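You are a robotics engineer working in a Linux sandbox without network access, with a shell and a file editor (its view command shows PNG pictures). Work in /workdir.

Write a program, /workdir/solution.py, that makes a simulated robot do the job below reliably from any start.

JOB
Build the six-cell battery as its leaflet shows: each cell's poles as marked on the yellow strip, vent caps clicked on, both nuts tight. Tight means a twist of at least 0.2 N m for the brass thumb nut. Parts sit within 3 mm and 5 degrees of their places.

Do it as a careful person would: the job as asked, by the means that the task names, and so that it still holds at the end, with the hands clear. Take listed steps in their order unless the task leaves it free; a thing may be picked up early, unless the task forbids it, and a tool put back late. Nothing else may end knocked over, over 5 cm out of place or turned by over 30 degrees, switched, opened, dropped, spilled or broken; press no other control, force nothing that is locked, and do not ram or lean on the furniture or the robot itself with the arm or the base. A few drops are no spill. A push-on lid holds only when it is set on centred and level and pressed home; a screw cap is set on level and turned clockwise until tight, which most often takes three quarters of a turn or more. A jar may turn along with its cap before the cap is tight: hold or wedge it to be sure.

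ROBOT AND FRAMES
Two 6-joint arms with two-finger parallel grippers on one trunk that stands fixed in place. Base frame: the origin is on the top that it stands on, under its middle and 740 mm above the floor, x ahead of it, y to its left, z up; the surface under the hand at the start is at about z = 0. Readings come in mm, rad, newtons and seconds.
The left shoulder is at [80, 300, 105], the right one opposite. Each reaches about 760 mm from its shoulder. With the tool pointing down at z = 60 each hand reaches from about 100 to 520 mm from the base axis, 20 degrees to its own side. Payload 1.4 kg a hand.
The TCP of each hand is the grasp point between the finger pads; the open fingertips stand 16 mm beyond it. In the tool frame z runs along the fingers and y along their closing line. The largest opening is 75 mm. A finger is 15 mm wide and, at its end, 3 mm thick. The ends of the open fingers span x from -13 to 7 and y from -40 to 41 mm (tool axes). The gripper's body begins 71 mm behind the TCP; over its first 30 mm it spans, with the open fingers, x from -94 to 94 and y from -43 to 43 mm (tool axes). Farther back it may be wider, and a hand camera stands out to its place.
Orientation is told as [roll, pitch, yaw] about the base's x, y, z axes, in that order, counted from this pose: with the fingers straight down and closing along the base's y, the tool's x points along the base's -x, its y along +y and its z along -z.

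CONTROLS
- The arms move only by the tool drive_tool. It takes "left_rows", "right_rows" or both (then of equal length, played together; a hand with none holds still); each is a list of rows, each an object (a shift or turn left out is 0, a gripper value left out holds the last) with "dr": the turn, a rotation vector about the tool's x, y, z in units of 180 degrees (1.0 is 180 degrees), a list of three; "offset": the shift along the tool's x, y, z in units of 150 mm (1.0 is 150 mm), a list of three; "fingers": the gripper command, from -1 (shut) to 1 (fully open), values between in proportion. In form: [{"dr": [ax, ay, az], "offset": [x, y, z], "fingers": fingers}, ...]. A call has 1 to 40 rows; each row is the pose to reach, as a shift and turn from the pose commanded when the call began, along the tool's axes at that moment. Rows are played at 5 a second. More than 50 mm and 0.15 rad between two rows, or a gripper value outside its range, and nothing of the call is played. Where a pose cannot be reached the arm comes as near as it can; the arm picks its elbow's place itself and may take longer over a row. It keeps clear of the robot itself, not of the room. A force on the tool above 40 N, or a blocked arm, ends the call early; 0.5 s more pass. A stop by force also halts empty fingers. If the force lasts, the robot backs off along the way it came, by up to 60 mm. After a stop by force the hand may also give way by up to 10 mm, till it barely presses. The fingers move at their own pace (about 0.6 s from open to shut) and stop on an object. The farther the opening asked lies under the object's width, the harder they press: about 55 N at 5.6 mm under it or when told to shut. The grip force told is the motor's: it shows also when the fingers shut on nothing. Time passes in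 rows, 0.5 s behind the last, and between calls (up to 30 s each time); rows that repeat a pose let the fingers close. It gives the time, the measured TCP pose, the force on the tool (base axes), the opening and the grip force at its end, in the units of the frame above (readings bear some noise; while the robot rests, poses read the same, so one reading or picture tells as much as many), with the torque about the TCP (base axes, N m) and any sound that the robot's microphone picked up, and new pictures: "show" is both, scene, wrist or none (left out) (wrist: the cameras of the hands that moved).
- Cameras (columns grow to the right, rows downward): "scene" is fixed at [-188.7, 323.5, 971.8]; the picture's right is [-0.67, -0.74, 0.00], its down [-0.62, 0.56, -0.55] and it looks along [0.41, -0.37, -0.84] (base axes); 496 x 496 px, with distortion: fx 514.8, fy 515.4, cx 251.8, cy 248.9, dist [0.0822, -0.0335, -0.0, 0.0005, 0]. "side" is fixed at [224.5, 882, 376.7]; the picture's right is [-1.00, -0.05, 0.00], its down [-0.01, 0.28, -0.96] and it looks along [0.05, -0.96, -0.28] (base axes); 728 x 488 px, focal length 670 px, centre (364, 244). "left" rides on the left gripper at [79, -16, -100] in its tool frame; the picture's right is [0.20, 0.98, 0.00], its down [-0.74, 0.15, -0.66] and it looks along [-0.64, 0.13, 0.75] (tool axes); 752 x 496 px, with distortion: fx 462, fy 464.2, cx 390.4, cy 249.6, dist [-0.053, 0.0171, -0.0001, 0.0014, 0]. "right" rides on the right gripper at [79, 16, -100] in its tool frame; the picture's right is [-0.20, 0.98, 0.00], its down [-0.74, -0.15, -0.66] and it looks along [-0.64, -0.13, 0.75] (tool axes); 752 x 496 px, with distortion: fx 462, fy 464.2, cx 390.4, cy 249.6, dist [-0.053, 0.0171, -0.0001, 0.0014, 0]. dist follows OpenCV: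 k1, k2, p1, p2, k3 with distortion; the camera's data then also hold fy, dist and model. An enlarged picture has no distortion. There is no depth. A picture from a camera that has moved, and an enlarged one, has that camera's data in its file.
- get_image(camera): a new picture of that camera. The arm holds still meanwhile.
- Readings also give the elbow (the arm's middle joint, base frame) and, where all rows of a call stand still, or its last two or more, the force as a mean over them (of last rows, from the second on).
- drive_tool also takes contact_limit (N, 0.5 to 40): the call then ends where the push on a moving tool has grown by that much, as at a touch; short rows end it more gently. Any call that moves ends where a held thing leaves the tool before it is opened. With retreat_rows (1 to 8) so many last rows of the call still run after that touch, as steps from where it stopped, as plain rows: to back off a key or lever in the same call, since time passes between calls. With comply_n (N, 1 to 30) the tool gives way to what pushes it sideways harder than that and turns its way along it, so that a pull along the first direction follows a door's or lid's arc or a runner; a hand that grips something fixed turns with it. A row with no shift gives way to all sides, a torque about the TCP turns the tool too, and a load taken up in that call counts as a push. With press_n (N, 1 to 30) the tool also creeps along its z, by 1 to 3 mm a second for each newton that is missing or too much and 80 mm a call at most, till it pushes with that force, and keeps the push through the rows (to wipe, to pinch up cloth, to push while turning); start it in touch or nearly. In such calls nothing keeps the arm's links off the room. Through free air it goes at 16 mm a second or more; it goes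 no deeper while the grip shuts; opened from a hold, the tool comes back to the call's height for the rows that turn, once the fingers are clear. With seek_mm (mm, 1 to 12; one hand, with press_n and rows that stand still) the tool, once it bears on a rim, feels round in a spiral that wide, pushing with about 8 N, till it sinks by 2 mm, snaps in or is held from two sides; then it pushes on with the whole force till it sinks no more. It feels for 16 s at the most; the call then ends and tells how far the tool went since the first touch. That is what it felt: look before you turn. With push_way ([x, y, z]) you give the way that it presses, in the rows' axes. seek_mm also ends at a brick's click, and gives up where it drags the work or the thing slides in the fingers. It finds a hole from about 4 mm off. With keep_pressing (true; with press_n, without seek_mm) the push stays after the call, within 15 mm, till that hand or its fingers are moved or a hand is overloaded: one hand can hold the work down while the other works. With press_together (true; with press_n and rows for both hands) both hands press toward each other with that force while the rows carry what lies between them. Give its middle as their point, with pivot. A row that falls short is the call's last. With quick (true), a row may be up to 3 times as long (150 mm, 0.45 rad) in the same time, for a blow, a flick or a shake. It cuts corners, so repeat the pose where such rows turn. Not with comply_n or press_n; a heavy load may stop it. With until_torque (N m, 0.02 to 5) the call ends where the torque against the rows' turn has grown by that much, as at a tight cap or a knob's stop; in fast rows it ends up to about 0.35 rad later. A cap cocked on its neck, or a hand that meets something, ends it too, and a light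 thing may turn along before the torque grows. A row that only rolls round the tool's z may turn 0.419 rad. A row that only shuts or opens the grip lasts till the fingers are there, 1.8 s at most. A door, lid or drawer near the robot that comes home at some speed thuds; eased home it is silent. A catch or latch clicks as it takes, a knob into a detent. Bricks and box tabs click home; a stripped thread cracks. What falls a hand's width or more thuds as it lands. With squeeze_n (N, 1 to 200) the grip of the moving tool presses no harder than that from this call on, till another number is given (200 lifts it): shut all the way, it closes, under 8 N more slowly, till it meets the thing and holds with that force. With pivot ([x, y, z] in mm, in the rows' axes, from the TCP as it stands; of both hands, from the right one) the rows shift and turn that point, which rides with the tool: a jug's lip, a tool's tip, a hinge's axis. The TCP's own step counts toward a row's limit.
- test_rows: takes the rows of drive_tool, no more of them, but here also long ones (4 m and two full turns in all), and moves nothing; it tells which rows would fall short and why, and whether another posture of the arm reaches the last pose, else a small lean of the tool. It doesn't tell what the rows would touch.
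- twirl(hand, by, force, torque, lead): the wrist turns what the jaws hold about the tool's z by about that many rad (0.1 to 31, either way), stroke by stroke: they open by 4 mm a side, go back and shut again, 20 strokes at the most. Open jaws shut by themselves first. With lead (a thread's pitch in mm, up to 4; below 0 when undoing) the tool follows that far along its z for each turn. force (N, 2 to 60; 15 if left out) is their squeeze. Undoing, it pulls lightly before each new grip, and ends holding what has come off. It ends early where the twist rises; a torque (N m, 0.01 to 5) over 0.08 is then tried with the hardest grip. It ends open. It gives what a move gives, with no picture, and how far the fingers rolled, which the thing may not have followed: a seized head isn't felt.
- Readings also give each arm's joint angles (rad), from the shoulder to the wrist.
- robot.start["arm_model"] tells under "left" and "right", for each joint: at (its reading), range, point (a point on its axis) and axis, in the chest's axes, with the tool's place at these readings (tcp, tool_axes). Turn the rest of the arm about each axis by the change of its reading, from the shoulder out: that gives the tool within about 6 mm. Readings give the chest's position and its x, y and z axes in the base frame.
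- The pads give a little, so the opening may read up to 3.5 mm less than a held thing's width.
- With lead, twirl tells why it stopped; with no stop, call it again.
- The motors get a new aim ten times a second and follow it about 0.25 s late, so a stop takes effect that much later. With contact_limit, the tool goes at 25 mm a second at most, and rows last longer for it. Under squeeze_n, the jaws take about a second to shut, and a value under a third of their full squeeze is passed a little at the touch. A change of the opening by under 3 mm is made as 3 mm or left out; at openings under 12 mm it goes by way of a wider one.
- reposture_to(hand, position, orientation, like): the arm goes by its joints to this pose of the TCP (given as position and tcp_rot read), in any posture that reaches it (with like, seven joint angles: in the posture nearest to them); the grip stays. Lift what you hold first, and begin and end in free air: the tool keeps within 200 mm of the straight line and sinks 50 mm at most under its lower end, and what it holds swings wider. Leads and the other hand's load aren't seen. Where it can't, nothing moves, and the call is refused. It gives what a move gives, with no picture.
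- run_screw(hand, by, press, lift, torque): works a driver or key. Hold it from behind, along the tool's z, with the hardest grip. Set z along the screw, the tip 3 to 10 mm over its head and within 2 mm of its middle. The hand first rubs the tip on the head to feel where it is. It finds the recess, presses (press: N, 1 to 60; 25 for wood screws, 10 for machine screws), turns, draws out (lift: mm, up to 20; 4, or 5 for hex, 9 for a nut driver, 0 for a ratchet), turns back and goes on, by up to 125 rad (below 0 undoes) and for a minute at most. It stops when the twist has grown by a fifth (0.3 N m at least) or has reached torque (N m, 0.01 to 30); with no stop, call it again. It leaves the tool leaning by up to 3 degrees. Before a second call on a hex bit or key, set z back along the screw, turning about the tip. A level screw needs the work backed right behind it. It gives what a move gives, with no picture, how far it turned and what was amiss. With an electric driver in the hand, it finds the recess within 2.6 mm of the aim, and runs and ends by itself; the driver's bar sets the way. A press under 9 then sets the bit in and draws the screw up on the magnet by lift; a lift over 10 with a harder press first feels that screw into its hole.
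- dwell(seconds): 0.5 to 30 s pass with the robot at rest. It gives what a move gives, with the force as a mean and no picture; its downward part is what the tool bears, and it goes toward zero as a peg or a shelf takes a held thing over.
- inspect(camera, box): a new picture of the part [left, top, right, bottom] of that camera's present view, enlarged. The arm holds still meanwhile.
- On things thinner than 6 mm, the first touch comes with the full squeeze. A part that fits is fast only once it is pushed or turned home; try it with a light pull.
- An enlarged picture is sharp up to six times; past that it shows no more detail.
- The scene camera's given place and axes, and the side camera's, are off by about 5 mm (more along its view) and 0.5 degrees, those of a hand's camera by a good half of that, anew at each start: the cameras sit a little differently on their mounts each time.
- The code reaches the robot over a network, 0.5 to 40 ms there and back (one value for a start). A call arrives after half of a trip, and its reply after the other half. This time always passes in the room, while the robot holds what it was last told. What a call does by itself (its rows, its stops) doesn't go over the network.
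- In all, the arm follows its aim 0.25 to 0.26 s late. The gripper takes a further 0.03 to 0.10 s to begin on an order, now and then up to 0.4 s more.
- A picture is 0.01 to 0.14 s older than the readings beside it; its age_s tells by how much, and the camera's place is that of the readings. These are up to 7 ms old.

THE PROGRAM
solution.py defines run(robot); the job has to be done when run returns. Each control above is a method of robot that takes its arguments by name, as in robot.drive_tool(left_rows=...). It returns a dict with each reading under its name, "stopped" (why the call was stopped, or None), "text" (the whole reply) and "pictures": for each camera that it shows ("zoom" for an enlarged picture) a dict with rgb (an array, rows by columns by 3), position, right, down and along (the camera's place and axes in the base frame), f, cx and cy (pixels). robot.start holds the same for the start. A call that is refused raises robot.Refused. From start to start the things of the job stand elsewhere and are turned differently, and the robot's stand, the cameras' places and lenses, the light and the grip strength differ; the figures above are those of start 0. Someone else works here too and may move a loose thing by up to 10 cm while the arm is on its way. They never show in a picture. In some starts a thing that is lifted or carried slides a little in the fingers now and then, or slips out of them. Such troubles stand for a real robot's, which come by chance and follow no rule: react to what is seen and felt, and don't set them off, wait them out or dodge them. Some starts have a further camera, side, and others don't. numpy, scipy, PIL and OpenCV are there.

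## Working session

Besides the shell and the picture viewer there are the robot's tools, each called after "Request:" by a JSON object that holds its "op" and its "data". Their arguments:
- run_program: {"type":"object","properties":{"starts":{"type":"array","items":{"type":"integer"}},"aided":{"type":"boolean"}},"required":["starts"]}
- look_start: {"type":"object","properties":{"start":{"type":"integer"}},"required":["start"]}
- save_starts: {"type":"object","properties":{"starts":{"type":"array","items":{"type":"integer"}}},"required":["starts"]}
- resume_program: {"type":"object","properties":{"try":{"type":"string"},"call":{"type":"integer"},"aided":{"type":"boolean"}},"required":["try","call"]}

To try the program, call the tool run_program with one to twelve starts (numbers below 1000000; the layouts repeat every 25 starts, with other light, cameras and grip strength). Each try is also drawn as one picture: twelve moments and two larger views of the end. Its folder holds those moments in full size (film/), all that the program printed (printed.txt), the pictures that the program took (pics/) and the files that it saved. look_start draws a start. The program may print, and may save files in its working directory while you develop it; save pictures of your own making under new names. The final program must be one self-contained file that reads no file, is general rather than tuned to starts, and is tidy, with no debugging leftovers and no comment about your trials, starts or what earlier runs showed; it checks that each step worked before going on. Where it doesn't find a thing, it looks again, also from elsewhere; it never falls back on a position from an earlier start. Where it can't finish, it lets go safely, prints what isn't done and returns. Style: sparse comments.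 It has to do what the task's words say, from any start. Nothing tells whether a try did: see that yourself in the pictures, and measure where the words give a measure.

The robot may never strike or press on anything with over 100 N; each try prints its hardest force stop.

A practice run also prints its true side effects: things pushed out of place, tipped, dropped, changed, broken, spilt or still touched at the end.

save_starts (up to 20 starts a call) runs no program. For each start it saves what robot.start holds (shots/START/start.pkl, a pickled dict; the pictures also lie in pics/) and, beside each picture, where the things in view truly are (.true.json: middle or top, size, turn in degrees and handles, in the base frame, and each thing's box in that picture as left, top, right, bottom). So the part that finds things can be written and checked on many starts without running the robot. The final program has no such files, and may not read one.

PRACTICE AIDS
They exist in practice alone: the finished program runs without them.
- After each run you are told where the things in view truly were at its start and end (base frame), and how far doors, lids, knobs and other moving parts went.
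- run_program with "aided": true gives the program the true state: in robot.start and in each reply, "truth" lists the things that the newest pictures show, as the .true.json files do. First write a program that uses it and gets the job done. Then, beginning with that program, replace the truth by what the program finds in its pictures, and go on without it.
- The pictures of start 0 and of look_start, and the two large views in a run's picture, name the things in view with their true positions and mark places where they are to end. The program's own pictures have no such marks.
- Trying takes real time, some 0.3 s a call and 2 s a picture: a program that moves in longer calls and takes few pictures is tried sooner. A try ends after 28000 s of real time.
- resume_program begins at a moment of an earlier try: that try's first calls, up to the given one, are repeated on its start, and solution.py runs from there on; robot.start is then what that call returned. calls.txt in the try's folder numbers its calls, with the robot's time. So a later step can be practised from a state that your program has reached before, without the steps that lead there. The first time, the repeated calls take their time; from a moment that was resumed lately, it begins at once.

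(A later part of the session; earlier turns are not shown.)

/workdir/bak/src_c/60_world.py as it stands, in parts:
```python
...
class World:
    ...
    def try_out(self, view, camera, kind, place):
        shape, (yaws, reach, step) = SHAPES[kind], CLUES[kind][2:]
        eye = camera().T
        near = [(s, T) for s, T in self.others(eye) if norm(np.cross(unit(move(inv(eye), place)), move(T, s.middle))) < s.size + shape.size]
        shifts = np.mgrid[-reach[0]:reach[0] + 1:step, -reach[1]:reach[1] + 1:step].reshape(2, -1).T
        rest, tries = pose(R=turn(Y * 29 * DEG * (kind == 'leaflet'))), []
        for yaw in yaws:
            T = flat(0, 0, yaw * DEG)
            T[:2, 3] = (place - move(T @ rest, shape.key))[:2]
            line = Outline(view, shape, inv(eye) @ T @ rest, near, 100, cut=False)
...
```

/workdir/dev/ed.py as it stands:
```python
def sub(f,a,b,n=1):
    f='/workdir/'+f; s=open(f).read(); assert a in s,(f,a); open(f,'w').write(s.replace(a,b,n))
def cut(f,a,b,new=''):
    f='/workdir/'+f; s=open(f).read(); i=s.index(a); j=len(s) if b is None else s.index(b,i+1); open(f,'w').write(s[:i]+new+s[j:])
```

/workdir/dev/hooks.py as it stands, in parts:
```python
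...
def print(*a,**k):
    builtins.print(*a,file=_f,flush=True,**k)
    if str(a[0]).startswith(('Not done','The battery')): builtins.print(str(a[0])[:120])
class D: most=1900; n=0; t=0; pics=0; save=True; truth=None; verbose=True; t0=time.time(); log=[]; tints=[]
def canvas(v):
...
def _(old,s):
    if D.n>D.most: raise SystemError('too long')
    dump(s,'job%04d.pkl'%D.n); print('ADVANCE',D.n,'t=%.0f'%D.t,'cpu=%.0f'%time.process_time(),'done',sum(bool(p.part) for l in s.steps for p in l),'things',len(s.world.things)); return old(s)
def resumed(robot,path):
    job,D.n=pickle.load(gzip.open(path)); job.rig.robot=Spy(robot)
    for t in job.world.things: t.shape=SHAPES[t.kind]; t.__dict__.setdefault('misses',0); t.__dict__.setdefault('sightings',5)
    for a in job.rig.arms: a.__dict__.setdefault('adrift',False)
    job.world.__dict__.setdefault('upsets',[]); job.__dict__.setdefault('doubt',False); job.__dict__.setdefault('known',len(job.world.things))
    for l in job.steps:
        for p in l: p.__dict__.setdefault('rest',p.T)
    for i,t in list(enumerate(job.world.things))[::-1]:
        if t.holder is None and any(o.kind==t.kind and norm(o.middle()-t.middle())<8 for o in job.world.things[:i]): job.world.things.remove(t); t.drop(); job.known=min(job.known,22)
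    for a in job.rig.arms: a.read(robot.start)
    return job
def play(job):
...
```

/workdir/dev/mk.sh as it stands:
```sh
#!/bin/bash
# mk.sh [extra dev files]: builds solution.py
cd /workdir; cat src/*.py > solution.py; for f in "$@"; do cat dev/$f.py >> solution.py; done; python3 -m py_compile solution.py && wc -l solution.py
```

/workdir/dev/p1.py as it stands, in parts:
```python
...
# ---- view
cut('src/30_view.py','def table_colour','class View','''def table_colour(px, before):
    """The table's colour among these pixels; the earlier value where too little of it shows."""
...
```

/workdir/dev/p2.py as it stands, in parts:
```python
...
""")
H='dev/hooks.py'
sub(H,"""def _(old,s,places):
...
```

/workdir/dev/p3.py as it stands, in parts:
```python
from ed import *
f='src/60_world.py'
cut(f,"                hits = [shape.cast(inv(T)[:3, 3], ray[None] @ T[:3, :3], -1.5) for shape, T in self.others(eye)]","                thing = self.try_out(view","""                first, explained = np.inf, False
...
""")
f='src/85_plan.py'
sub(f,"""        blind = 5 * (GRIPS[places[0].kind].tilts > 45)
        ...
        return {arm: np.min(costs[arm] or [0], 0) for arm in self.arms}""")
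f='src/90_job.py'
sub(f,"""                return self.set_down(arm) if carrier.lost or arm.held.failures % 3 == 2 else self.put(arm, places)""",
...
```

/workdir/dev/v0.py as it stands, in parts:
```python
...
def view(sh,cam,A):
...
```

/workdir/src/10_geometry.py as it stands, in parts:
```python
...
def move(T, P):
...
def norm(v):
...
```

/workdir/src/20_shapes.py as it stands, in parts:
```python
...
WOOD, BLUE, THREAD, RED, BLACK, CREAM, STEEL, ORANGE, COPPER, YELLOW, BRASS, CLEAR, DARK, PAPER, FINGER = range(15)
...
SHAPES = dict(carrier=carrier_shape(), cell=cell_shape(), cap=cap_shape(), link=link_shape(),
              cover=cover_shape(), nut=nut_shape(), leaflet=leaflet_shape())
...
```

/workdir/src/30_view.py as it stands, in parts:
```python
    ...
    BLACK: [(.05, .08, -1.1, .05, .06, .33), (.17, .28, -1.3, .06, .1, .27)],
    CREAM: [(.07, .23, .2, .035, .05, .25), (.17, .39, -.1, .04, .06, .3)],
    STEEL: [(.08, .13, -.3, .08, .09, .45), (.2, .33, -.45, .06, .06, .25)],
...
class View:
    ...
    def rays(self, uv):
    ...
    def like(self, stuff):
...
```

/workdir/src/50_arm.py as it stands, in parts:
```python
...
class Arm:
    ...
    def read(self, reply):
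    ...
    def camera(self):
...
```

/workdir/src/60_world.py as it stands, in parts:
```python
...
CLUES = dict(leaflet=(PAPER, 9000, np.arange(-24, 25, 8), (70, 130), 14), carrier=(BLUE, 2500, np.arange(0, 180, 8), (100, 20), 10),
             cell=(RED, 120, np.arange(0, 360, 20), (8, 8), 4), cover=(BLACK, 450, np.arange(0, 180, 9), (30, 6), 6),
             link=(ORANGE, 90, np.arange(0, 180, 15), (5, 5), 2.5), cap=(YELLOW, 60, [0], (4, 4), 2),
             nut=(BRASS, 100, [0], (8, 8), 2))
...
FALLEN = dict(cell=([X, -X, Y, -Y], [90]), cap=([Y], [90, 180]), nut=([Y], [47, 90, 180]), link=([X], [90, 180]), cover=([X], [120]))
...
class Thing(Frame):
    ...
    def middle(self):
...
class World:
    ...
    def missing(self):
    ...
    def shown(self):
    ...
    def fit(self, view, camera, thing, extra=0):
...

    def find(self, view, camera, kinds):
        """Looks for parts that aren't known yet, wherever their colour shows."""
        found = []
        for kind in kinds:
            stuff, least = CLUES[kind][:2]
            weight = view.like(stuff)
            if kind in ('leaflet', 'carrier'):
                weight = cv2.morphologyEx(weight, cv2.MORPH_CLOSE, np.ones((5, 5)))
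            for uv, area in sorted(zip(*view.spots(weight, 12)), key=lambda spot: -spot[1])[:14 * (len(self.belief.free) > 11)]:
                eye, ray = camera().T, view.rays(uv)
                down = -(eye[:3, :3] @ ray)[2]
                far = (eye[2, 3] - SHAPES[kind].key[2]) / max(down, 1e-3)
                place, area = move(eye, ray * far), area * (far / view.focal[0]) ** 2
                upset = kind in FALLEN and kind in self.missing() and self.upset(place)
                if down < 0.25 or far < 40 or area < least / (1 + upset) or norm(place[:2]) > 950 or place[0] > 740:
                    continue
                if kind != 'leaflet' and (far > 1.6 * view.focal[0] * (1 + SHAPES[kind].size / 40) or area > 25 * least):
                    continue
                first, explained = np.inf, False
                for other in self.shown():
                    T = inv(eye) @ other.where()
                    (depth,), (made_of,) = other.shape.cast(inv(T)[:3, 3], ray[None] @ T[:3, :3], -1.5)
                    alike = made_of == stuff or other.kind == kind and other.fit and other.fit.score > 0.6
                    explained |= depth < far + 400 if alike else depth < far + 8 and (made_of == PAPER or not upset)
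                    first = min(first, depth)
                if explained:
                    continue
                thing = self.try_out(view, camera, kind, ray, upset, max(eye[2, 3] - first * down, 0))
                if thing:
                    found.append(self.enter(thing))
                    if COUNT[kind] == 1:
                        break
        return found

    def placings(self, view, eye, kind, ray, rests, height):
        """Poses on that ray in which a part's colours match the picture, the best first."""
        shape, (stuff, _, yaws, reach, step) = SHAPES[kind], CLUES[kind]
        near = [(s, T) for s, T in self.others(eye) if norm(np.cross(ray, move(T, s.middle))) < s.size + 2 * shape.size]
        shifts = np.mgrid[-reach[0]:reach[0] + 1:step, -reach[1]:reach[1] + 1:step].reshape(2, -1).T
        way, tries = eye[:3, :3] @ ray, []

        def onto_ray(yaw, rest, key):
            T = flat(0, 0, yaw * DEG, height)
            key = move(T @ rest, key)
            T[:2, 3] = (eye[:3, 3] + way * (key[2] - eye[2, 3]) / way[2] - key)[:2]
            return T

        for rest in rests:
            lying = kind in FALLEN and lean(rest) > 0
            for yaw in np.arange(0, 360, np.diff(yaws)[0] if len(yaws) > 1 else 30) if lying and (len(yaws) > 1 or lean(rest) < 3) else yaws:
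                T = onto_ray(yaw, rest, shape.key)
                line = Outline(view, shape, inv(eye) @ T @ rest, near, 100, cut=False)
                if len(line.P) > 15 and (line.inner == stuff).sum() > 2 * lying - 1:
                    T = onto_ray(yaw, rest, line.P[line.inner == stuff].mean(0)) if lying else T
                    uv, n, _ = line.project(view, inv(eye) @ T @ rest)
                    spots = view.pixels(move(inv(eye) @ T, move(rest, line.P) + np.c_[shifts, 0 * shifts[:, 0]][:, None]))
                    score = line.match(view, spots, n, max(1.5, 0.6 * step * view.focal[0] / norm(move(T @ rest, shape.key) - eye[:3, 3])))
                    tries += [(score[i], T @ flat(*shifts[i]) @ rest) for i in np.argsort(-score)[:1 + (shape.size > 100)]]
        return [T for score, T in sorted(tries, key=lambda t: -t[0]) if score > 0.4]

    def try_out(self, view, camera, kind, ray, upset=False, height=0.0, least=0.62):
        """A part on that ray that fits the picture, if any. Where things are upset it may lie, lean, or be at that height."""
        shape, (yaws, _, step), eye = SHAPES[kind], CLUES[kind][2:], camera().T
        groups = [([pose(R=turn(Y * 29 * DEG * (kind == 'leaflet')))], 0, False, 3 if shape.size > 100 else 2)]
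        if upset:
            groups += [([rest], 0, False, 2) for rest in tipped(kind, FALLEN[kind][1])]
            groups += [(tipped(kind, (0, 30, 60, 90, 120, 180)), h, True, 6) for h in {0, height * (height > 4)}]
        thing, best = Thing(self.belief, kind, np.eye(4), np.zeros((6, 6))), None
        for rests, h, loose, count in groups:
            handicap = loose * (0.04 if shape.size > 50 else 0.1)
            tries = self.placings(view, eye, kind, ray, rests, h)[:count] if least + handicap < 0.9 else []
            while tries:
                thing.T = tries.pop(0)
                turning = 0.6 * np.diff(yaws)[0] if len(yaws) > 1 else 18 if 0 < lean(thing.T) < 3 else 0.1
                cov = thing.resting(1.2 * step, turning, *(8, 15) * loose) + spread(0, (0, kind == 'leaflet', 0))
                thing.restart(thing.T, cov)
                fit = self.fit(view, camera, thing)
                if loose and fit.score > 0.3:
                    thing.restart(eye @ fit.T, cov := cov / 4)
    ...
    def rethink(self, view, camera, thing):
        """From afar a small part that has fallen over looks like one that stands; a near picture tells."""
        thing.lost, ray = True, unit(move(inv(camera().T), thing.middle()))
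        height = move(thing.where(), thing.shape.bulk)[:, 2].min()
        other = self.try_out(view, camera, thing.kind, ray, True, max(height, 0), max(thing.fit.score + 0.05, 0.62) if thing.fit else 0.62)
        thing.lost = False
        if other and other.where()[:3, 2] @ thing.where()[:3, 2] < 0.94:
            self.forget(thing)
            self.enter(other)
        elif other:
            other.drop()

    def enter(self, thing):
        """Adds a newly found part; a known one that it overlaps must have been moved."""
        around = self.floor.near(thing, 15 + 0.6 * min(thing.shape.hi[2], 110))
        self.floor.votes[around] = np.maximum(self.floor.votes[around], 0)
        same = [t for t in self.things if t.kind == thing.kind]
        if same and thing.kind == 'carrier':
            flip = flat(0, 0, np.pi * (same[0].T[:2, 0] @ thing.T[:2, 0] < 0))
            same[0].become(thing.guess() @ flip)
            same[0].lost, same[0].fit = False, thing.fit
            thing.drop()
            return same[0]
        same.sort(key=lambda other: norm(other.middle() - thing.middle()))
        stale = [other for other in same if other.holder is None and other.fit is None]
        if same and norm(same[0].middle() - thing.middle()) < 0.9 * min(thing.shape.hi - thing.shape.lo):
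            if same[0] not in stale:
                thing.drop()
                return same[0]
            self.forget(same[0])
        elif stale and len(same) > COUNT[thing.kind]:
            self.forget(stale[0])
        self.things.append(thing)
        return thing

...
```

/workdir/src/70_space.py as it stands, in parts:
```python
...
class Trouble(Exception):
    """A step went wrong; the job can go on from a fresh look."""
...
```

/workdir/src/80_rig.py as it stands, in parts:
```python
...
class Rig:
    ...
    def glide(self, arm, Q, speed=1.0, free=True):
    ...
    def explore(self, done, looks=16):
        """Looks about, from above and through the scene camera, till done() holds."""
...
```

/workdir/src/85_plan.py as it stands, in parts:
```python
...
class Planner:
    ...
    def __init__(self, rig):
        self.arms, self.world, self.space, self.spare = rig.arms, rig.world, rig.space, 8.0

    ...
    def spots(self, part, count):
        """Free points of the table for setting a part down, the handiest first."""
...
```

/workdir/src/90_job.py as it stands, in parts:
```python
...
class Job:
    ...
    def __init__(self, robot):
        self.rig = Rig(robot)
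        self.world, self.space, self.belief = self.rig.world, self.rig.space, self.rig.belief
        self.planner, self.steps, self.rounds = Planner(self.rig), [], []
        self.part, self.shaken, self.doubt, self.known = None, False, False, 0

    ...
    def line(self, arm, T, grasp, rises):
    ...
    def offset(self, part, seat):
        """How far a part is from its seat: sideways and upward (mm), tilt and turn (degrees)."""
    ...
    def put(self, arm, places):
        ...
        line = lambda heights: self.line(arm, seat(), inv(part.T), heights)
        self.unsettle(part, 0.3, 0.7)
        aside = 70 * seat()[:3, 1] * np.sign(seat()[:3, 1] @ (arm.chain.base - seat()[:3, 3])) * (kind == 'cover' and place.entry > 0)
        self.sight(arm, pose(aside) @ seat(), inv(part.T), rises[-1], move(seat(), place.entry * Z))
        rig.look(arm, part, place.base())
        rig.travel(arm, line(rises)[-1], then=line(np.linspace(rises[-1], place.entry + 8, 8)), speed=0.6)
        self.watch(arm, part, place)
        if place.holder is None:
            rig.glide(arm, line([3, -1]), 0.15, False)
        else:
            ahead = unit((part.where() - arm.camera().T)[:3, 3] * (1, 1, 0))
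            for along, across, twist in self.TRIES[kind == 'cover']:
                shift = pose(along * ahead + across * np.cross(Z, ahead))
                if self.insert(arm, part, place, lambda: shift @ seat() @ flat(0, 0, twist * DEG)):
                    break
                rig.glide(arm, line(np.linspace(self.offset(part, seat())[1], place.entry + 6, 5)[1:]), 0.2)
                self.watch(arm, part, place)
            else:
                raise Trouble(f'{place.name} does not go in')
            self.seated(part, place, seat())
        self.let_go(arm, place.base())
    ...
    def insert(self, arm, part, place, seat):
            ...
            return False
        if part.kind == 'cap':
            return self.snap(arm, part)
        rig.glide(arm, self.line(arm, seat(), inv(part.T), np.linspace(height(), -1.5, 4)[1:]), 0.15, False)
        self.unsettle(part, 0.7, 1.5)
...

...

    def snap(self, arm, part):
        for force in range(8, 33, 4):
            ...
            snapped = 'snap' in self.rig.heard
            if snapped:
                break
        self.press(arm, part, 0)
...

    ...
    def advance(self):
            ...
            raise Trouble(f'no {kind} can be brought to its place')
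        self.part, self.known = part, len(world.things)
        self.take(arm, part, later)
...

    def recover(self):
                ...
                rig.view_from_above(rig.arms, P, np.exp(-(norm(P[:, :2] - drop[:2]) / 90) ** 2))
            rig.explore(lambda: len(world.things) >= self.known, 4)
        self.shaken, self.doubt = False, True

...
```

View /workdir/dev/m1.png

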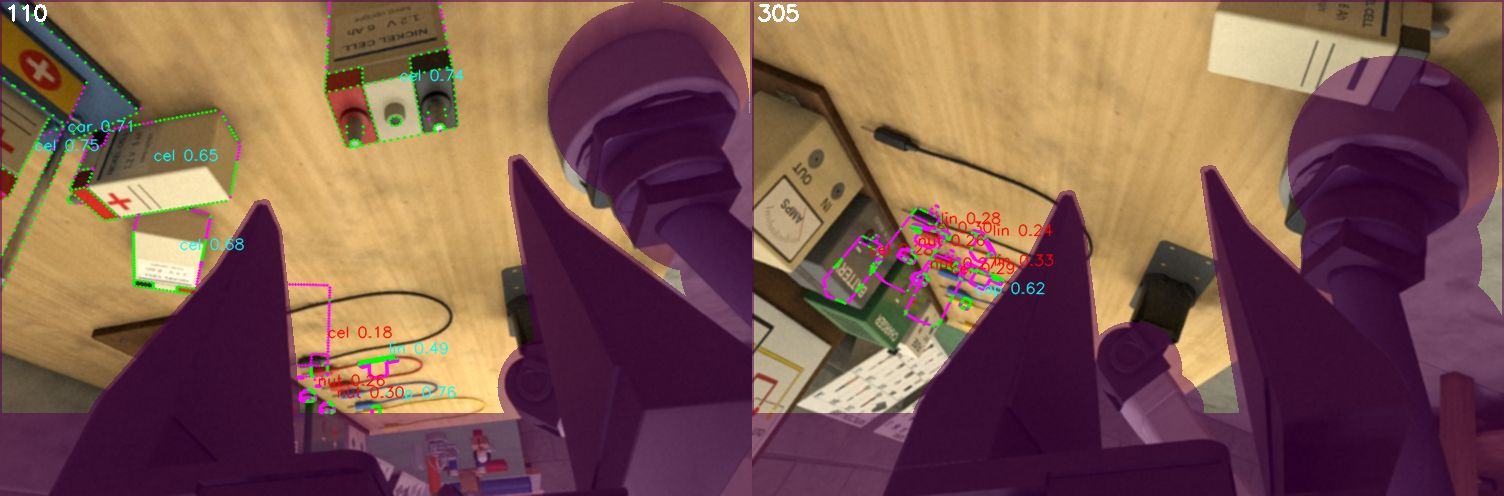

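```bash
cd /workdir; cat > dev/p4.py <<'E'
from ed import *
f='src/30_view.py'
sub(f,"(.17, .39, -.1, .04, .06, .3)],","(.17, .39, -.1, .04, .06, .3), (.21, .46, -.8, .04, .06, .2)],")
f='src/60_world.py'
cut(f,"    def find(self, view, camera, kinds):","                first, explained","""    def find(self, view, camera, kinds):
        \"\"\"Looks for parts that aren't known yet, wherever their colour shows. A cell that lies may show its black end alone.\"\"\"
        found, clues = [], [(kind, *CLUES[kind][:2]) for kind in kinds] + [('cell', BLACK, 200)] * ('cell' in kinds)
        for kind, stuff, least in clues:
            weight = view.like(stuff)
            if kind in ('leaflet', 'carrier'):
                weight = cv2.morphologyEx(weight, cv2.MORPH_CLOSE, np.ones((5, 5)))
            for uv, area in sorted(zip(*view.spots(weight, 12)), key=lambda spot: -spot[1])[:14 * (len(self.belief.free) > 11)]:
                eye, ray = camera().T, view.rays(uv)
                down = -(eye[:3, :3] @ ray)[2]
                far = (eye[2, 3] - SHAPES[kind].key[2]) / max(down, 1e-3)
                place, area = move(eye, ray * far), area * (far / view.focal[0]) ** 2
                upset = kind in FALLEN and kind in self.missing() and self.upset(place)
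                if down < 0.25 or far < 40 or area < least / (1 + upset) or norm(place[:2]) > 950 or place[0] > 740:
                    continue
                if stuff != CLUES[kind][0] and not upset:
                    continue
                likely = kind in self.missing() and min([norm(t.middle() - place) for t in self.shown()], default=0) < 350 or kind == 'carrier'
                if kind != 'leaflet' and (far > (0.8, 1.6)[bool(likely)] * view.focal[0] * (1 + SHAPES[kind].size / 40) or area > 25 * least):
                    continue
""")
sub(f,"thing = self.try_out(view, camera, kind, ray, upset, max(eye[2, 3] - first * down, 0))","thing = self.try_out(view, camera, kind, stuff, ray, upset, max(eye[2, 3] - first * down, 0))")
sub(f,"def placings(self, view, eye, kind, ray, rests, height):","def placings(self, view, eye, kind, stuff, ray, rests, height):")
sub(f,"shape, (stuff, _, yaws, reach, step) = SHAPES[kind], CLUES[kind]","shape, (yaws, reach, step) = SHAPES[kind], CLUES[kind][2:]")
sub(f,"def try_out(self, view, camera, kind, ray, upset=False, height=0.0, least=0.62):","def try_out(self, view, camera, kind, stuff, ray, upset, height, least=0.62):")
sub(f,"self.placings(view, eye, kind, ray, rests, h)","self.placings(view, eye, kind, stuff, ray, rests, h)")
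sub(f,"other = self.try_out(view, camera, thing.kind, ray, True, max(height, 0), max(thing.fit.score + 0.05, 0.62) if thing.fit else 0.62)",
"""least = max(thing.fit.score + 0.05, 0.62) if thing.fit else 0.62
        other = self.try_out(view, camera, thing.kind, CLUES[thing.kind][0], ray, True, max(height, 0), least)""")
sub(f,"            if same[0] not in stale:\n","            if same[0] not in stale or not same[0].misses:\n")
f='src/85_plan.py'
sub(f,"self.arms, self.world, self.space, self.spare = rig.arms, rig.world, rig.space, 8.0","self.arms, self.world, self.space = rig.arms, rig.world, rig.space\n        self.spare, self.barred = 8.0, []")
sub(f,"""        found = []
        while len(found) < count""","""        found = []
        for p in self.barred:
            cost += 10 * (norm(P - p) < 70)
        while len(found) < count""")
f='src/90_job.py'
sub(f,"""            rig.glide(arm, line([3, -1]), 0.15, False)
""","""            rig.glide(arm, line([3, -1]), 0.15, False)
            if self.offset(part, seat())[1] > 7:
                self.planner.barred.append(seat()[:3, 3])
                raise Trouble(f'something keeps the {kind} off the table')
""")
sub(f,"self.part, self.shaken, self.doubt, self.known = None, False, False, 0","self.part, self.shaken, self.doubt, self.whole = None, False, False, set()")
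sub(f,"self.part, self.known = part, len(world.things)","self.part, self.whole = part, set(FALLEN) - set(world.missing())")
sub(f,"""            rig.explore(lambda: len(world.things) >= self.known, 4)
        self.shaken, self.doubt = False, True""","""        rig.explore(lambda: not self.whole & set(world.missing()), 12)
        self.shaken, self.doubt, self.whole = False, True, self.whole - set(world.missing())""")
sub('dev/hooks.py',"job.__dict__.setdefault('known',len(job.world.things))","job.__dict__.setdefault('whole',set(FALLEN)); job.planner.__dict__.setdefault('barred',[])")
sub('dev/hooks.py',"; job.known=min(job.known,22)","")
E
cd dev; python3 p4.py; cd ..; cat > dev/r_res.py <<'E'
def run(robot):
    D.most=1300
    play(resumed(robot,'/workdir/runs/030_start2/job0276.pkl'))
E
dev/mk.sh hooks r_res; sed -n '/def pass_to\|def drop\|def restart/,+6p' src/40_belief.py | head -40
```

```text
2529 solution.py
    def drop(self):
        self.fade(0)
        self.belief.unknowns.remove(self)
        self.belief.free = self.belief.free + self.at


class Frame(Numbers):
    def restart(self, T, cov):
        self.fade(0)
        self.loosen(cov)
        self.T = T
```

Request:
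{"op": "resume_program", "data": {"try": "030_start2", "call": 276}}

```text
start 2: the program ran to its end; ended at 1730 s after 1025 calls; force stops 6, the hardest at 40 N; side effects: nb vent4 is still touched; picture: runs/031_start2/film.png
truly, at the start (base frame, mm): blue cell carrier middle [360.0, -240.0, 72.0], turned -83.0 degrees; wet cell middle [203.0, -324.0, 53.0], turned -33.0 degrees; wet cell middle [135.0, -112.0, 53.0], turned 86.0 degrees; wet cell middle [244.0, -77.0, 53.0], turned -51.0 degrees; wet cell middle [230.0, -197.0, 53.0], turned -165.0 degrees; wet cell middle [335.0, -4.0, 53.0], turned -137.0 degrees; wet cell middle [466.0, 6.0, 53.0], turned -15.0 degrees; cell link middle [478.0, -563.0, 12.0], turned -143.0 degrees; cell link middle [388.0, -549.0, 12.0], turned 124.0 degrees; cell link middle [292.0, -461.0, 12.0], turned 16.0 degrees; cell link middle [318.0, -585.0, 12.0], turned -162.0 degrees; cell link middle [497.0, -448.0, 12.0], turned 60.0 degrees; clear cover middle [478.0, -210.0, 20.0], turned -95.0 degrees; vent cap middle [620.0, -596.0, 8.0], turned 145.0 degrees; vent cap middle [447.0, -448.0, 8.0], turned 53.0 degrees; vent cap middle [184.0, -600.0, 8.0], turned -162.0 degrees
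truly, at the end (base frame, mm): blue cell carrier middle [349.0, -238.0, 72.0], turned -88.0 degrees; wet cell middle [215.0, -330.0, 53.0], turned -19.0 degrees; wet cell middle [167.0, -4.0, 16.0], turned -61.0 degrees; wet cell middle [311.0, -62.0, 26.0], turned -95.0 degrees; wet cell middle [345.0, -133.0, 61.0], turned -87.0 degrees; wet cell middle [352.0, -343.0, 61.0], turned 92.0 degrees; wet cell middle [347.0, -218.0, 61.0], turned -88.0 degrees; cell link middle [478.0, -563.0, 12.0], turned -143.0 degrees; cell link middle [388.0, -549.0, 12.0], turned 124.0 degrees; cell link middle [292.0, -461.0, 12.0], turned 16.0 degrees; cell link middle [318.0, -585.0, 12.0], turned -162.0 degrees; cell link middle [497.0, -448.0, 12.0], turned 60.0 degrees; clear cover middle [478.0, -210.0, 20.0], turned -95.0 degrees; vent cap middle [620.0, -596.0, 8.0], turned 145.0 degrees; vent cap middle [447.0, -448.0, 8.0], turned 53.0 degrees; vent cap middle [290.0, -11.0, 8.0], turned -124.0 degrees
SystemError('too long')
```

```bash
cd /workdir; grep -v "^   look\|^   settle" runs/031_start2/log.txt | cut -c1-200 | head -40; diff <(head -280 runs/030_start2/calls.txt) <(head -280 runs/031_start2/calls.txt) | head -20
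```

```text
ADVANCE 276 t=0 cpu=1 done 5 things 22
Trying again: the right arm fell short of its aim
RECOVER 277 507.0 [('right', array([ 255., -215.,  280.]), 40.3)]
   found cell [249.  -1.] z 53 up [0. 0. 1.] 0.84 call 279
ADVANCE 279 t=508 cpu=4 done 5 things 23
  choose 279-279 0.1s cost 2.1 right cell at [249.  -1.] -> ['cell 6']
  hold 287-287 0.0s w 51.7 q [ 1.05  0.24  1.7   1.04 -0.24 -0.95]
  take 279-289 2.0s w 51.7 in hand [18.87  0.05 81.76] [-0.26 -0.   -0.96]
  insert 293-299 0.7s cell 6 True off [ 0.55 -1.18  0.73  0.05] rel [ 0.11 -0.55 -1.18] F [ 1.  -0.8  1.4] q [-0.11  0.15  1.78  1.15 -0.31 -1.32]
  check 302-304 0.3s cell 6 off [ 0.53 -1.41  0.4   0.26] rel [-0.46 -0.25 -1.41]
ADVANCE 304 t=548 cpu=9 done 6 things 23
  choose 304-304 2.0s cost 2.5 right cap at [ 201. -595.] -> ['vent cap 1', 'vent cap 2', 'vent cap 3', 'vent cap 4', 'vent cap 5', 'vent cap 6']
  hold 310-310 0.0s w 14.3 q [-1.14  0.26  1.93  0.86  0.12  1.14]
  take 304-312 1.5s w 14.3 in hand [ 2.97 -0.01 20.51] [-0.18  0.   -0.98]
  insert 316-328 0.5s vent cap 4 False off [ 14.05 -72.58  11.94   0.  ] rel [-14.59  -1.78 -72.45] F [-0.2 -0.7  1.7] q [0.11 0.3  1.79 1.05 0.02 0.02]
  insert 330-341 0.3s vent cap 4 False off [ 13.03 -72.8   11.75   0.  ] rel [-13.65   0.09 -72.69] F [ 0.5 -1.4  2.1] q [0.11 0.3  1.79 1.04 0.04 0.02]
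  insert 343-357 0.4s vent cap 4 False off [ 10.29 -72.51  11.83   0.  ] rel [-10.83  -1.79 -72.41] F [ 0.7 -0.3  1.9] q [ 0.11  0.31  1.79  1.05  0.01 -0.  ]
   STOP 370 stopped in row 2 (right hand): the force on the tool passed its limit at 40 N (the readings are from after the stop); the commanded pose is now the measured one
Trying again: the right arm was stopped: stopped in row 2 (right hand): the force on the tool passed its limit at 40 N (the readings are from after the stop); the commanded pose is now the measured on
RECOVER 370 629.7 [('right', array([ 370., -253.,   41.]), 14.3)]
ADVANCE 372 t=632 cpu=17 done 6 things 23
  insert 376-392 0.4s vent cap 4 False off [ 10.84 -88.29  12.32   0.  ] rel [-11.54   1.41 -88.19] F [-0.2 -1.7  2.4] q [0.11 0.34 1.82 1.   0.05 0.03]
  insert 395-414 1.2s vent cap 4 False off [ 12.3  -84.97  11.89   0.  ] rel [-13.09  -0.5  -84.85] F [-0.5 -1.9  2.8] q [ 0.12  0.33  1.81  1.01  0.01 -0.  ]
  insert 417-429 1.1s vent cap 4 False off [  8.59 -84.62  12.51   0.  ] rel [ -9.33  -1.27 -84.53] F [-3.3 -0.6  1.5] q [ 0.11  0.34  1.79  1.03  0.01 -0.  ]
   STOP 443 stopped in row 2 (right hand): the force on the tool passed its limit at 40 N (the readings are from after the stop); the commanded pose is now the measured one
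Trying again: the right arm was stopped: stopped in row 2 (right hand): the force on the tool passed its limit at 40 N (the readings are from after the stop); the commanded pose is now the measured on
RECOVER 443 708.3 [('right', array([ 366., -252.,   40.]), 14.3)]
ADVANCE 445 t=710 cpu=26 done 6 things 23
Trying again: something keeps the cap off the table
RECOVER 450 730.6 [('right', array([168.,  36.,  51.]), 14.3)]
ADVANCE 452 t=733 cpu=37 done 6 things 23
  insert 456-468 0.3s vent cap 4 False off [ 11.48 -79.53  12.29   0.  ] rel [-12.08  -2.5  -79.4 ] F [-0.7 -0.4  2.2] q [ 0.12  0.31  1.82  1.03 -0.   -0.03]
  insert 470-483 0.4s vent cap 4 False off [ 12.52 -72.88  11.34   0.  ] rel [-13.2   -1.74 -72.73] F [-0.3 -0.1  0.4] q [ 0.1   0.28  1.82  1.04 -0.   -0.16]
  insert 485-504 0.4s vent cap 4 False off [  3.51 -84.77  11.6    0.  ] rel [ -4.38  -0.83 -84.73] F [-1.9 -0.2  1.6] q [ 0.11  0.33  1.81  1.01  0.02 -0.01]
  insert 507-519 1.1s vent cap 4 False off [  4.27 -79.46  11.81   0.  ] rel [ -4.18  -2.97 -79.41] F [-2.4 -0.4  1.1] q [ 0.11  0.33  1.79  1.03  0.   -0.05]
  insert 521-547 1.3s vent cap 4 False off [  4.13 -81.65  11.69   0.  ] rel [ -5.02  -0.64 -81.6 ] F [-3.6 -1.   0.6] q [ 0.11  0.32  1.81  1.02  0.01 -0.02]
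  insert 549-565 0.8s vent cap 4 False off [  6.52 -81.74  10.98   0.  ] rel [ -7.21  -2.04 -81.66] F [ 1.3 -0.5  4.2] q [ 0.11  0.31  1.82  1.01  0.   -0.04]
  insert 567-589 0.8s vent cap 4 False off [  3.61 -82.94  11.96   0.  ] rel [ -4.55  -0.06 -82.9 ] F [-1.4  0.7 -1.2] q [0.1  0.31 1.83 1.01 0.06 0.03]
Trying again: vent cap 4 does not go in
RECOVER 591 883.3 [('right', array([ 370., -252.,  133.]), 14.3)]
72,280c72,280
< 72 124.5 s drive_tool
< 73 126.4 s drive_tool
< 74 126.4 s get_image
< 75 128.6 s drive_tool
< 76 132.1 s drive_tool
< 77 132.1 s get_image
< 78 135.0 s drive_tool
< 79 135.0 s get_image
< 80 136.2 s drive_tool
< 81 137.1 s drive_tool
< 82 139.0 s drive_tool
< 83 139.9 s drive_tool
< 84 140.8 s drive_tool
< 85 142.3 s drive_tool
< 86 145.3 s drive_tool
< 87 145.3 s get_image
< 88 150.1 s drive_tool
< 89 150.1 s get_image
< 90 153.9 s drive_tool
```

View /workdir/runs/031_start2/film.png

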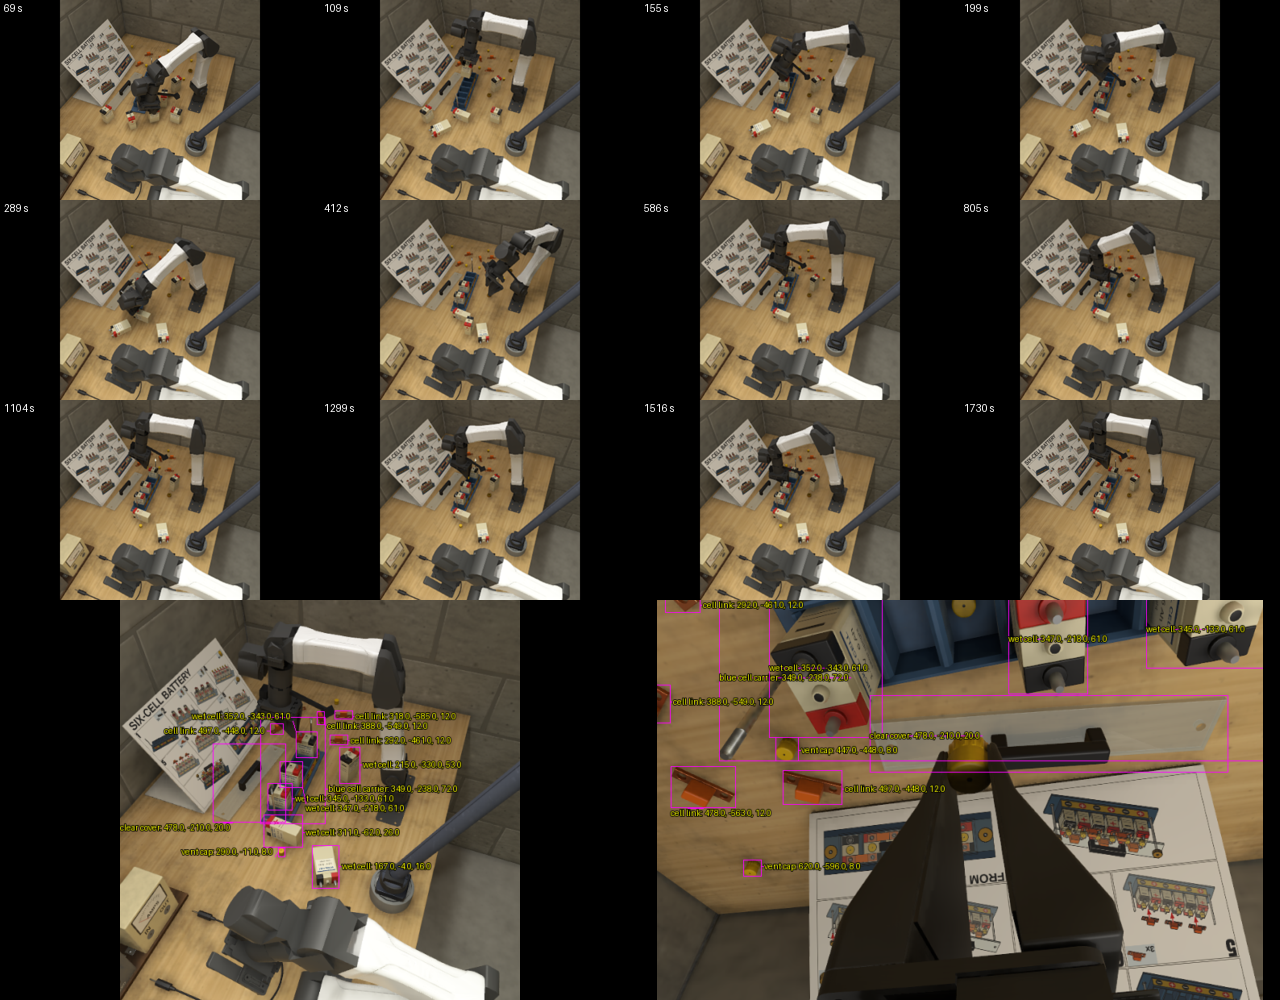

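```bash
cd /workdir; paste <(sed -n '40,44p;66,82p;150,156p;272,278p' runs/030_start2/calls.txt) <(sed -n '40,44p;66,82p;150,156p;272,278p' runs/031_start2/calls.txt); ls runs/031_start2/film runs/031_start2/*.txt
```

```text
40 68.7 s drive_tool	40 68.7 s drive_tool
41 71.0 s drive_tool	41 71.0 s drive_tool
42 71.7 s drive_tool	42 71.7 s drive_tool
43 72.8 s drive_tool	43 72.8 s drive_tool
44 74.1 s drive_tool	44 74.1 s drive_tool
66 118.3 s drive_tool	66 118.3 s drive_tool
67 119.2 s drive_tool	67 119.2 s drive_tool
68 120.2 s drive_tool	68 120.2 s drive_tool
69 122.3 s drive_tool	69 122.3 s drive_tool
70 122.3 s get_image	70 122.3 s get_image
71 123.4 s drive_tool	71 123.4 s drive_tool
72 124.5 s drive_tool	72 125.3 s drive_tool
73 126.4 s drive_tool	73 127.2 s drive_tool
74 126.4 s get_image	74 127.2 s get_image
75 128.6 s drive_tool	75 129.5 s drive_tool
76 132.1 s drive_tool	76 132.9 s drive_tool
77 132.1 s get_image	77 132.9 s get_image
78 135.0 s drive_tool	78 135.8 s drive_tool
79 135.0 s get_image	79 135.8 s get_image
80 136.2 s drive_tool	80 136.9 s drive_tool
81 137.1 s drive_tool	81 137.8 s drive_tool
82 139.0 s drive_tool	82 139.7 s drive_tool
150 239.5 s drive_tool	150 232.1 s drive_tool
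151 239.5 s get_image	151 232.1 s get_image
152 240.5 s drive_tool	152 233.1 s drive_tool
153 241.7 s drive_tool	153 234.4 s drive_tool
154 243.6 s drive_tool	154 235.9 s drive_tool
155 243.6 s get_image	155 235.9 s get_image
156 245.8 s drive_tool	156 236.9 s drive_tool
272 517.7 s drive_tool	272 502.0 s drive_tool
273 518.8 s drive_tool	273 503.3 s drive_tool
274 520.7 s drive_tool	274 504.9 s drive_tool
275 520.7 s get_image	275 504.9 s get_image
276 522.9 s drive_tool	276 505.9 s drive_tool
277 526.7 s drive_tool	277 507.0 s drive_tool
278 526.7 s get_image	278 508.5 s drive_tool
runs/031_start2/calls.txt
runs/031_start2/log.txt
runs/031_start2/printed.txt

runs/031_start2/film:
00_69s.png
01_109s.png
02_155s.png
03_199s.png
04_289s.png
05_412s.png
06_586s.png
07_805s.png
08_1104s.png
09_1299s.png
10_1516s.png
11_1730s.png
```

```bash
cd /workdir; cat > dev/p5.py <<'E'
from ed import *
f='src/90_job.py'
sub(f,"""            return self.snap(arm, part)
""","""            return self.snap(arm, part, height)
""")
sub(f,"def snap(self, arm, part):","def snap(self, arm, part, height):")
sub(f,"""            if snapped:
                break""","""            if snapped or height() < -5:
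                break""")
sub('dev/hooks.py',"""    if str(a[0]).startswith(('Not done'""","""    if str(a[0]).startswith('Trying'): D.troubles+=1
    if str(a[0]).startswith(('Not done'""")
sub('dev/hooks.py',"class D: most=1900;","class D: troubles=0; patience=9; most=1900;")
sub('dev/hooks.py',"if D.n>D.most: raise","if D.n>D.most or D.troubles>D.patience: raise")
sub('dev/hooks.py',"    for a in job.rig.arms: a.read(robot.start)","""    want=[float(l.split()[1]) for l in open(os.path.dirname(path)+'/calls.txt') if l.split()[0]==str(D.n)][0]; D.t=robot.start['time_s']
    if abs(want-D.t)>.25: raise SystemError('replay diverged %.1f %.1f'%(want,D.t))
    for a in job.rig.arms: a.read(robot.start)""")
E
cd dev; python3 p5.py; cd ..; cat dev/r_job.py; dev/mk.sh hooks r_job; cp -r src bak/src_d
```

```text
def run(robot): play(Job(Spy(robot)))
2530 solution.py
```

Request:
{"op": "run_program", "data": {"starts": [104,105,106,107]}}

```text
start 104: the program ran to its end; ended at 1885 s after 1096 calls; force stops 0; side effects: none; picture: runs/032_start104/film.png
truly, at the start (base frame, mm): blue cell carrier middle [354.0, -104.0, 72.0], turned -88.0 degrees; wet cell middle [324.0, 335.0, 53.0], turned 72.0 degrees; wet cell middle [407.0, 152.0, 53.0], turned 16.0 degrees; wet cell middle [498.0, 184.0, 53.0], turned -38.0 degrees; wet cell middle [198.0, -3.0, 53.0], turned 17.0 degrees; wet cell middle [561.0, 268.0, 53.0], turned -20.0 degrees; wet cell middle [459.0, 268.0, 53.0], turned -78.0 degrees; cell link middle [448.0, -281.0, 12.0], turned -41.0 degrees; cell link middle [188.0, -490.0, 12.0], turned -7.0 degrees; cell link middle [576.0, -453.0, 12.0], turned -4.0 degrees; cell link middle [121.0, -41.0, 12.0], turned -160.0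 degrees; cell link middle [140.0, -184.0, 12.0], turned -57.0 degrees; clear cover middle [467.0, -62.0, 20.0], turned -88.0 degrees; vent cap middle [528.0, -411.0, 8.0], turned 92.0 degrees; vent cap middle [231.0, -305.0, 8.0], turned 39.0 degrees; vent cap middle [484.0, -389.0, 8.0], turned -143.0 degrees
truly, at the end (base frame, mm): blue cell carrier middle [353.0, -104.0, 72.0], turned -88.0 degrees; wet cell middle [357.0, -209.0, 60.0], turned 92.0 degrees; wet cell middle [350.0, 1.0, 61.0], turned -88.0 degrees; wet cell middle [352.0, -42.0, 61.0], turned 92.0 degrees; wet cell middle [356.0, -167.0, 60.0], turned -88.0 degrees; wet cell middle [354.0, -125.0, 60.0], turned 92.0 degrees; wet cell middle [353.0, -83.0, 60.0], turned -87.0 degrees; cell link middle [334.0, -63.0, 112.0], turned -88.0 degrees; cell link middle [337.0, -146.0, 112.0], turned -86.0 degrees; cell link middle [368.0, -19.0, 113.0], turned 93.0 degrees; cell link middle [371.0, -103.0, 112.0], turned -89.0 degrees; cell link middle [374.0, -187.0, 112.0], turned -89.0 degrees; clear cover middle [355.0, -105.0, 144.0], turned -88.0 degrees; vent cap middle [352.0, -42.0, 106.0], turned 154.0 degrees; vent cap middle [353.0, -83.0, 106.0], turned 103.0 degrees; vent cap middle [354.0, -125.0, 106.0], turned -110.0 degrees
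The battery is built.

start 105: the program ran to its end; ended at 635 s after 426 calls; force stops 0; side effects: none; picture: runs/032_start105/film.png
truly, at the start (base frame, mm): blue cell carrier middle [370.0, -11.0, 72.0], turned 91.0 degrees; wet cell middle [104.0, 106.0, 53.0], turned 92.0 degrees; wet cell middle [481.0, 281.0, 53.0], turned 121.0 degrees; wet cell middle [265.0, -57.0, 53.0], turned -162.0 degrees; wet cell middle [394.0, 224.0, 53.0], turned 31.0 degrees; wet cell middle [256.0, 244.0, 53.0], turned 60.0 degrees; wet cell middle [388.0, 367.0, 53.0], turned 56.0 degrees; cell link middle [509.0, -233.0, 12.0], turned 16.0 degrees; cell link middle [601.0, -319.0, 12.0], turned 68.0 degrees; cell link middle [306.0, -332.0, 12.0], turned -168.0 degrees; cell link middle [190.0, -155.0, 12.0], turned -71.0 degrees; cell link middle [281.0, 140.0, 12.0], turned 112.0 degrees; clear cover middle [470.0, -34.0, 20.0], turned -92.0 degrees; vent cap middle [271.0, -133.0, 8.0], turned 171.0 degrees; vent cap middle [144.0, -76.0, 8.0], turned -115.0 degrees; vent cap middle [601.0, -226.0, 8.0], turned 37.0 degrees
truly, at the end (base frame, mm): blue cell carrier middle [370.0, -11.0, 72.0], turned 91.0 degrees; wet cell middle [368.0, 51.0, 61.0], turned 91.0 degrees; wet cell middle [369.0, 9.0, 61.0], turned -89.0 degrees; wet cell middle [370.0, -33.0, 61.0], turned 91.0 degrees; wet cell middle [368.0, 93.0, 61.0], turned -89.0 degrees; wet cell middle [390.0, -74.0, 72.0], turned -89.0 degrees; wet cell middle [372.0, -116.0, 61.0], turned 91.0 degrees; cell link middle [509.0, -233.0, 12.0], turned 16.0 degrees; cell link middle [601.0, -319.0, 12.0], turned 68.0 degrees; cell link middle [306.0, -332.0, 12.0], turned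 -168.0 degrees; cell link middle [190.0, -155.0, 12.0], turned -71.0 degrees; cell link middle [281.0, 140.0, 12.0], turned 112.0 degrees; clear cover middle [470.0, -34.0, 20.0], turned -92.0 degrees; vent cap middle [368.0, 51.0, 106.0], turned 174.0 degrees; vent cap middle [369.0, 9.0, 106.0], turned 123.0 degrees; vent cap middle [631.0, -168.0, 8.0], turned 41.0 degrees
SystemError('too long')

start 106: the program ran to its end; ended at 824 s after 542 calls; force stops 0; side effects: none; picture: runs/032_start106/film.png
truly, at the start (base frame, mm): blue cell carrier middle [358.0, -267.0, 72.0], turned -91.0 degrees; wet cell middle [236.0, -298.0, 53.0], turned 89.0 degrees; wet cell middle [585.0, 8.0, 53.0], turned -37.0 degrees; wet cell middle [433.0, 124.0, 53.0], turned 7.0 degrees; wet cell middle [179.0, -67.0, 53.0], turned 26.0 degrees; wet cell middle [285.0, -62.0, 53.0], turned 81.0 degrees; wet cell middle [156.0, 31.0, 53.0], turned 86.0 degrees; cell link middle [144.0, -391.0, 12.0], turned -151.0 degrees; cell link middle [474.0, -534.0, 12.0], turned 168.0 degrees; cell link middle [407.0, -531.0, 12.0], turned -107.0 degrees; cell link middle [274.0, -598.0, 12.0], turned 70.0 degrees; cell link middle [218.0, -445.0, 12.0], turned -48.0 degrees; clear cover middle [464.0, -300.0, 20.0], turned -89.0 degrees; vent cap middle [217.0, -251.0, 8.0], turned 18.0 degrees; vent cap middle [183.0, -565.0, 8.0], turned 122.0 degrees; vent cap middle [387.0, -690.0, 8.0], turned 170.0 degrees
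truly, at the end (base frame, mm): blue cell carrier middle [358.0, -267.0, 72.0], turned -91.0 degrees; wet cell middle [355.0, -372.0, 61.0], turned 88.0 degrees; wet cell middle [357.0, -288.0, 61.0], turned 89.0 degrees; wet cell middle [359.0, -246.0, 61.0], turned -91.0 degrees; wet cell middle [356.0, -331.0, 61.0], turned -92.0 degrees; wet cell middle [360.0, -163.0, 61.0], turned -92.0 degrees; wet cell middle [359.0, -205.0, 61.0], turned 88.0 degrees; cell link middle [339.0, -309.0, 113.0], turned 88.0 degrees; cell link middle [373.0, -353.0, 113.0], turned 89.0 degrees; cell link middle [375.0, -267.0, 113.0], turned 88.0 degrees; cell link middle [377.0, -184.0, 113.0], turned -91.0 degrees; cell link middle [341.0, -225.0, 113.0], turned 89.0 degrees; clear cover middle [464.0, -300.0, 20.0], turned -89.0 degrees; vent cap middle [359.0, -205.0, 106.0], turned 73.0 degrees; vent cap middle [360.0, -163.0, 106.0], turned -149.0 degrees; vent cap middle [355.0, -372.0, 106.0], turned -103.0 degrees
Giving up: no cover can be brought to its place
Not done: the cover is not in place; thumb nut 1 is not in place; thumb nut 2 is not in place; thumb nut 1 is not tight;

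start 107: the program ran to its end; ended at 1488 s after 882 calls; force stops 0; side effects: none; picture: runs/032_start107/film.png
truly, at the start (base frame, mm): blue cell carrier middle [321.0, 27.0, 72.0], turned -87.0 degrees; wet cell middle [206.0, 60.0, 53.0], turned -87.0 degrees; wet cell middle [485.0, 324.0, 53.0], turned 160.0 degrees; wet cell middle [400.0, 241.0, 53.0], turned -4.0 degrees; wet cell middle [218.0, 250.0, 53.0], turned 168.0 degrees; wet cell middle [214.0, 461.0, 53.0], turned 89.0 degrees; wet cell middle [514.0, 420.0, 53.0], turned 62.0 degrees; cell link middle [281.0, -242.0, 12.0], turned -80.0 degrees; cell link middle [97.0, -104.0, 12.0], turned 33.0 degrees; cell link middle [402.0, -179.0, 12.0], turned 117.0 degrees; cell link middle [475.0, -209.0, 12.0], turned 147.0 degrees; cell link middle [267.0, -343.0, 12.0], turned 171.0 degrees; clear cover middle [477.0, 112.0, 20.0], turned -86.0 degrees; vent cap middle [589.0, -277.0, 8.0], turned -7.0 degrees; vent cap middle [340.0, -190.0, 8.0], turned -123.0 degrees; vent cap middle [219.0, -207.0, 8.0], turned 123.0 degrees
truly, at the end (base frame, mm): blue cell carrier middle [321.0, 27.0, 72.0], turned -87.0 degrees; wet cell middle [320.0, 48.0, 60.0], turned -87.0 degrees; wet cell middle [318.0, 90.0, 60.0], turned 93.0 degrees; wet cell middle [316.0, 132.0, 61.0], turned -87.0 degrees; wet cell middle [322.0, 6.0, 60.0], turned 93.0 degrees; wet cell middle [324.0, -36.0, 60.0], turned -87.0 degrees; wet cell middle [326.0, -78.0, 60.0], turned 93.0 degrees; cell link middle [342.0, -56.0, 112.0], turned -87.0 degrees; cell link middle [334.0, 111.0, 113.0], turned 92.0 degrees; cell link middle [301.0, 69.0, 112.0], turned 93.0 degrees; cell link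 middle [337.0, 29.0, 112.0], turned -87.0 degrees; cell link middle [305.0, -15.0, 112.0], turned -87.0 degrees; clear cover middle [322.0, 26.0, 144.0], turned -87.0 degrees; vent cap middle [316.0, 132.0, 106.0], turned -20.0 degrees; vent cap middle [322.0, 6.0, 106.0], turned -34.0 degrees; vent cap middle [320.0, 48.0, 106.0], turned 152.0 degrees
The battery is built.
```

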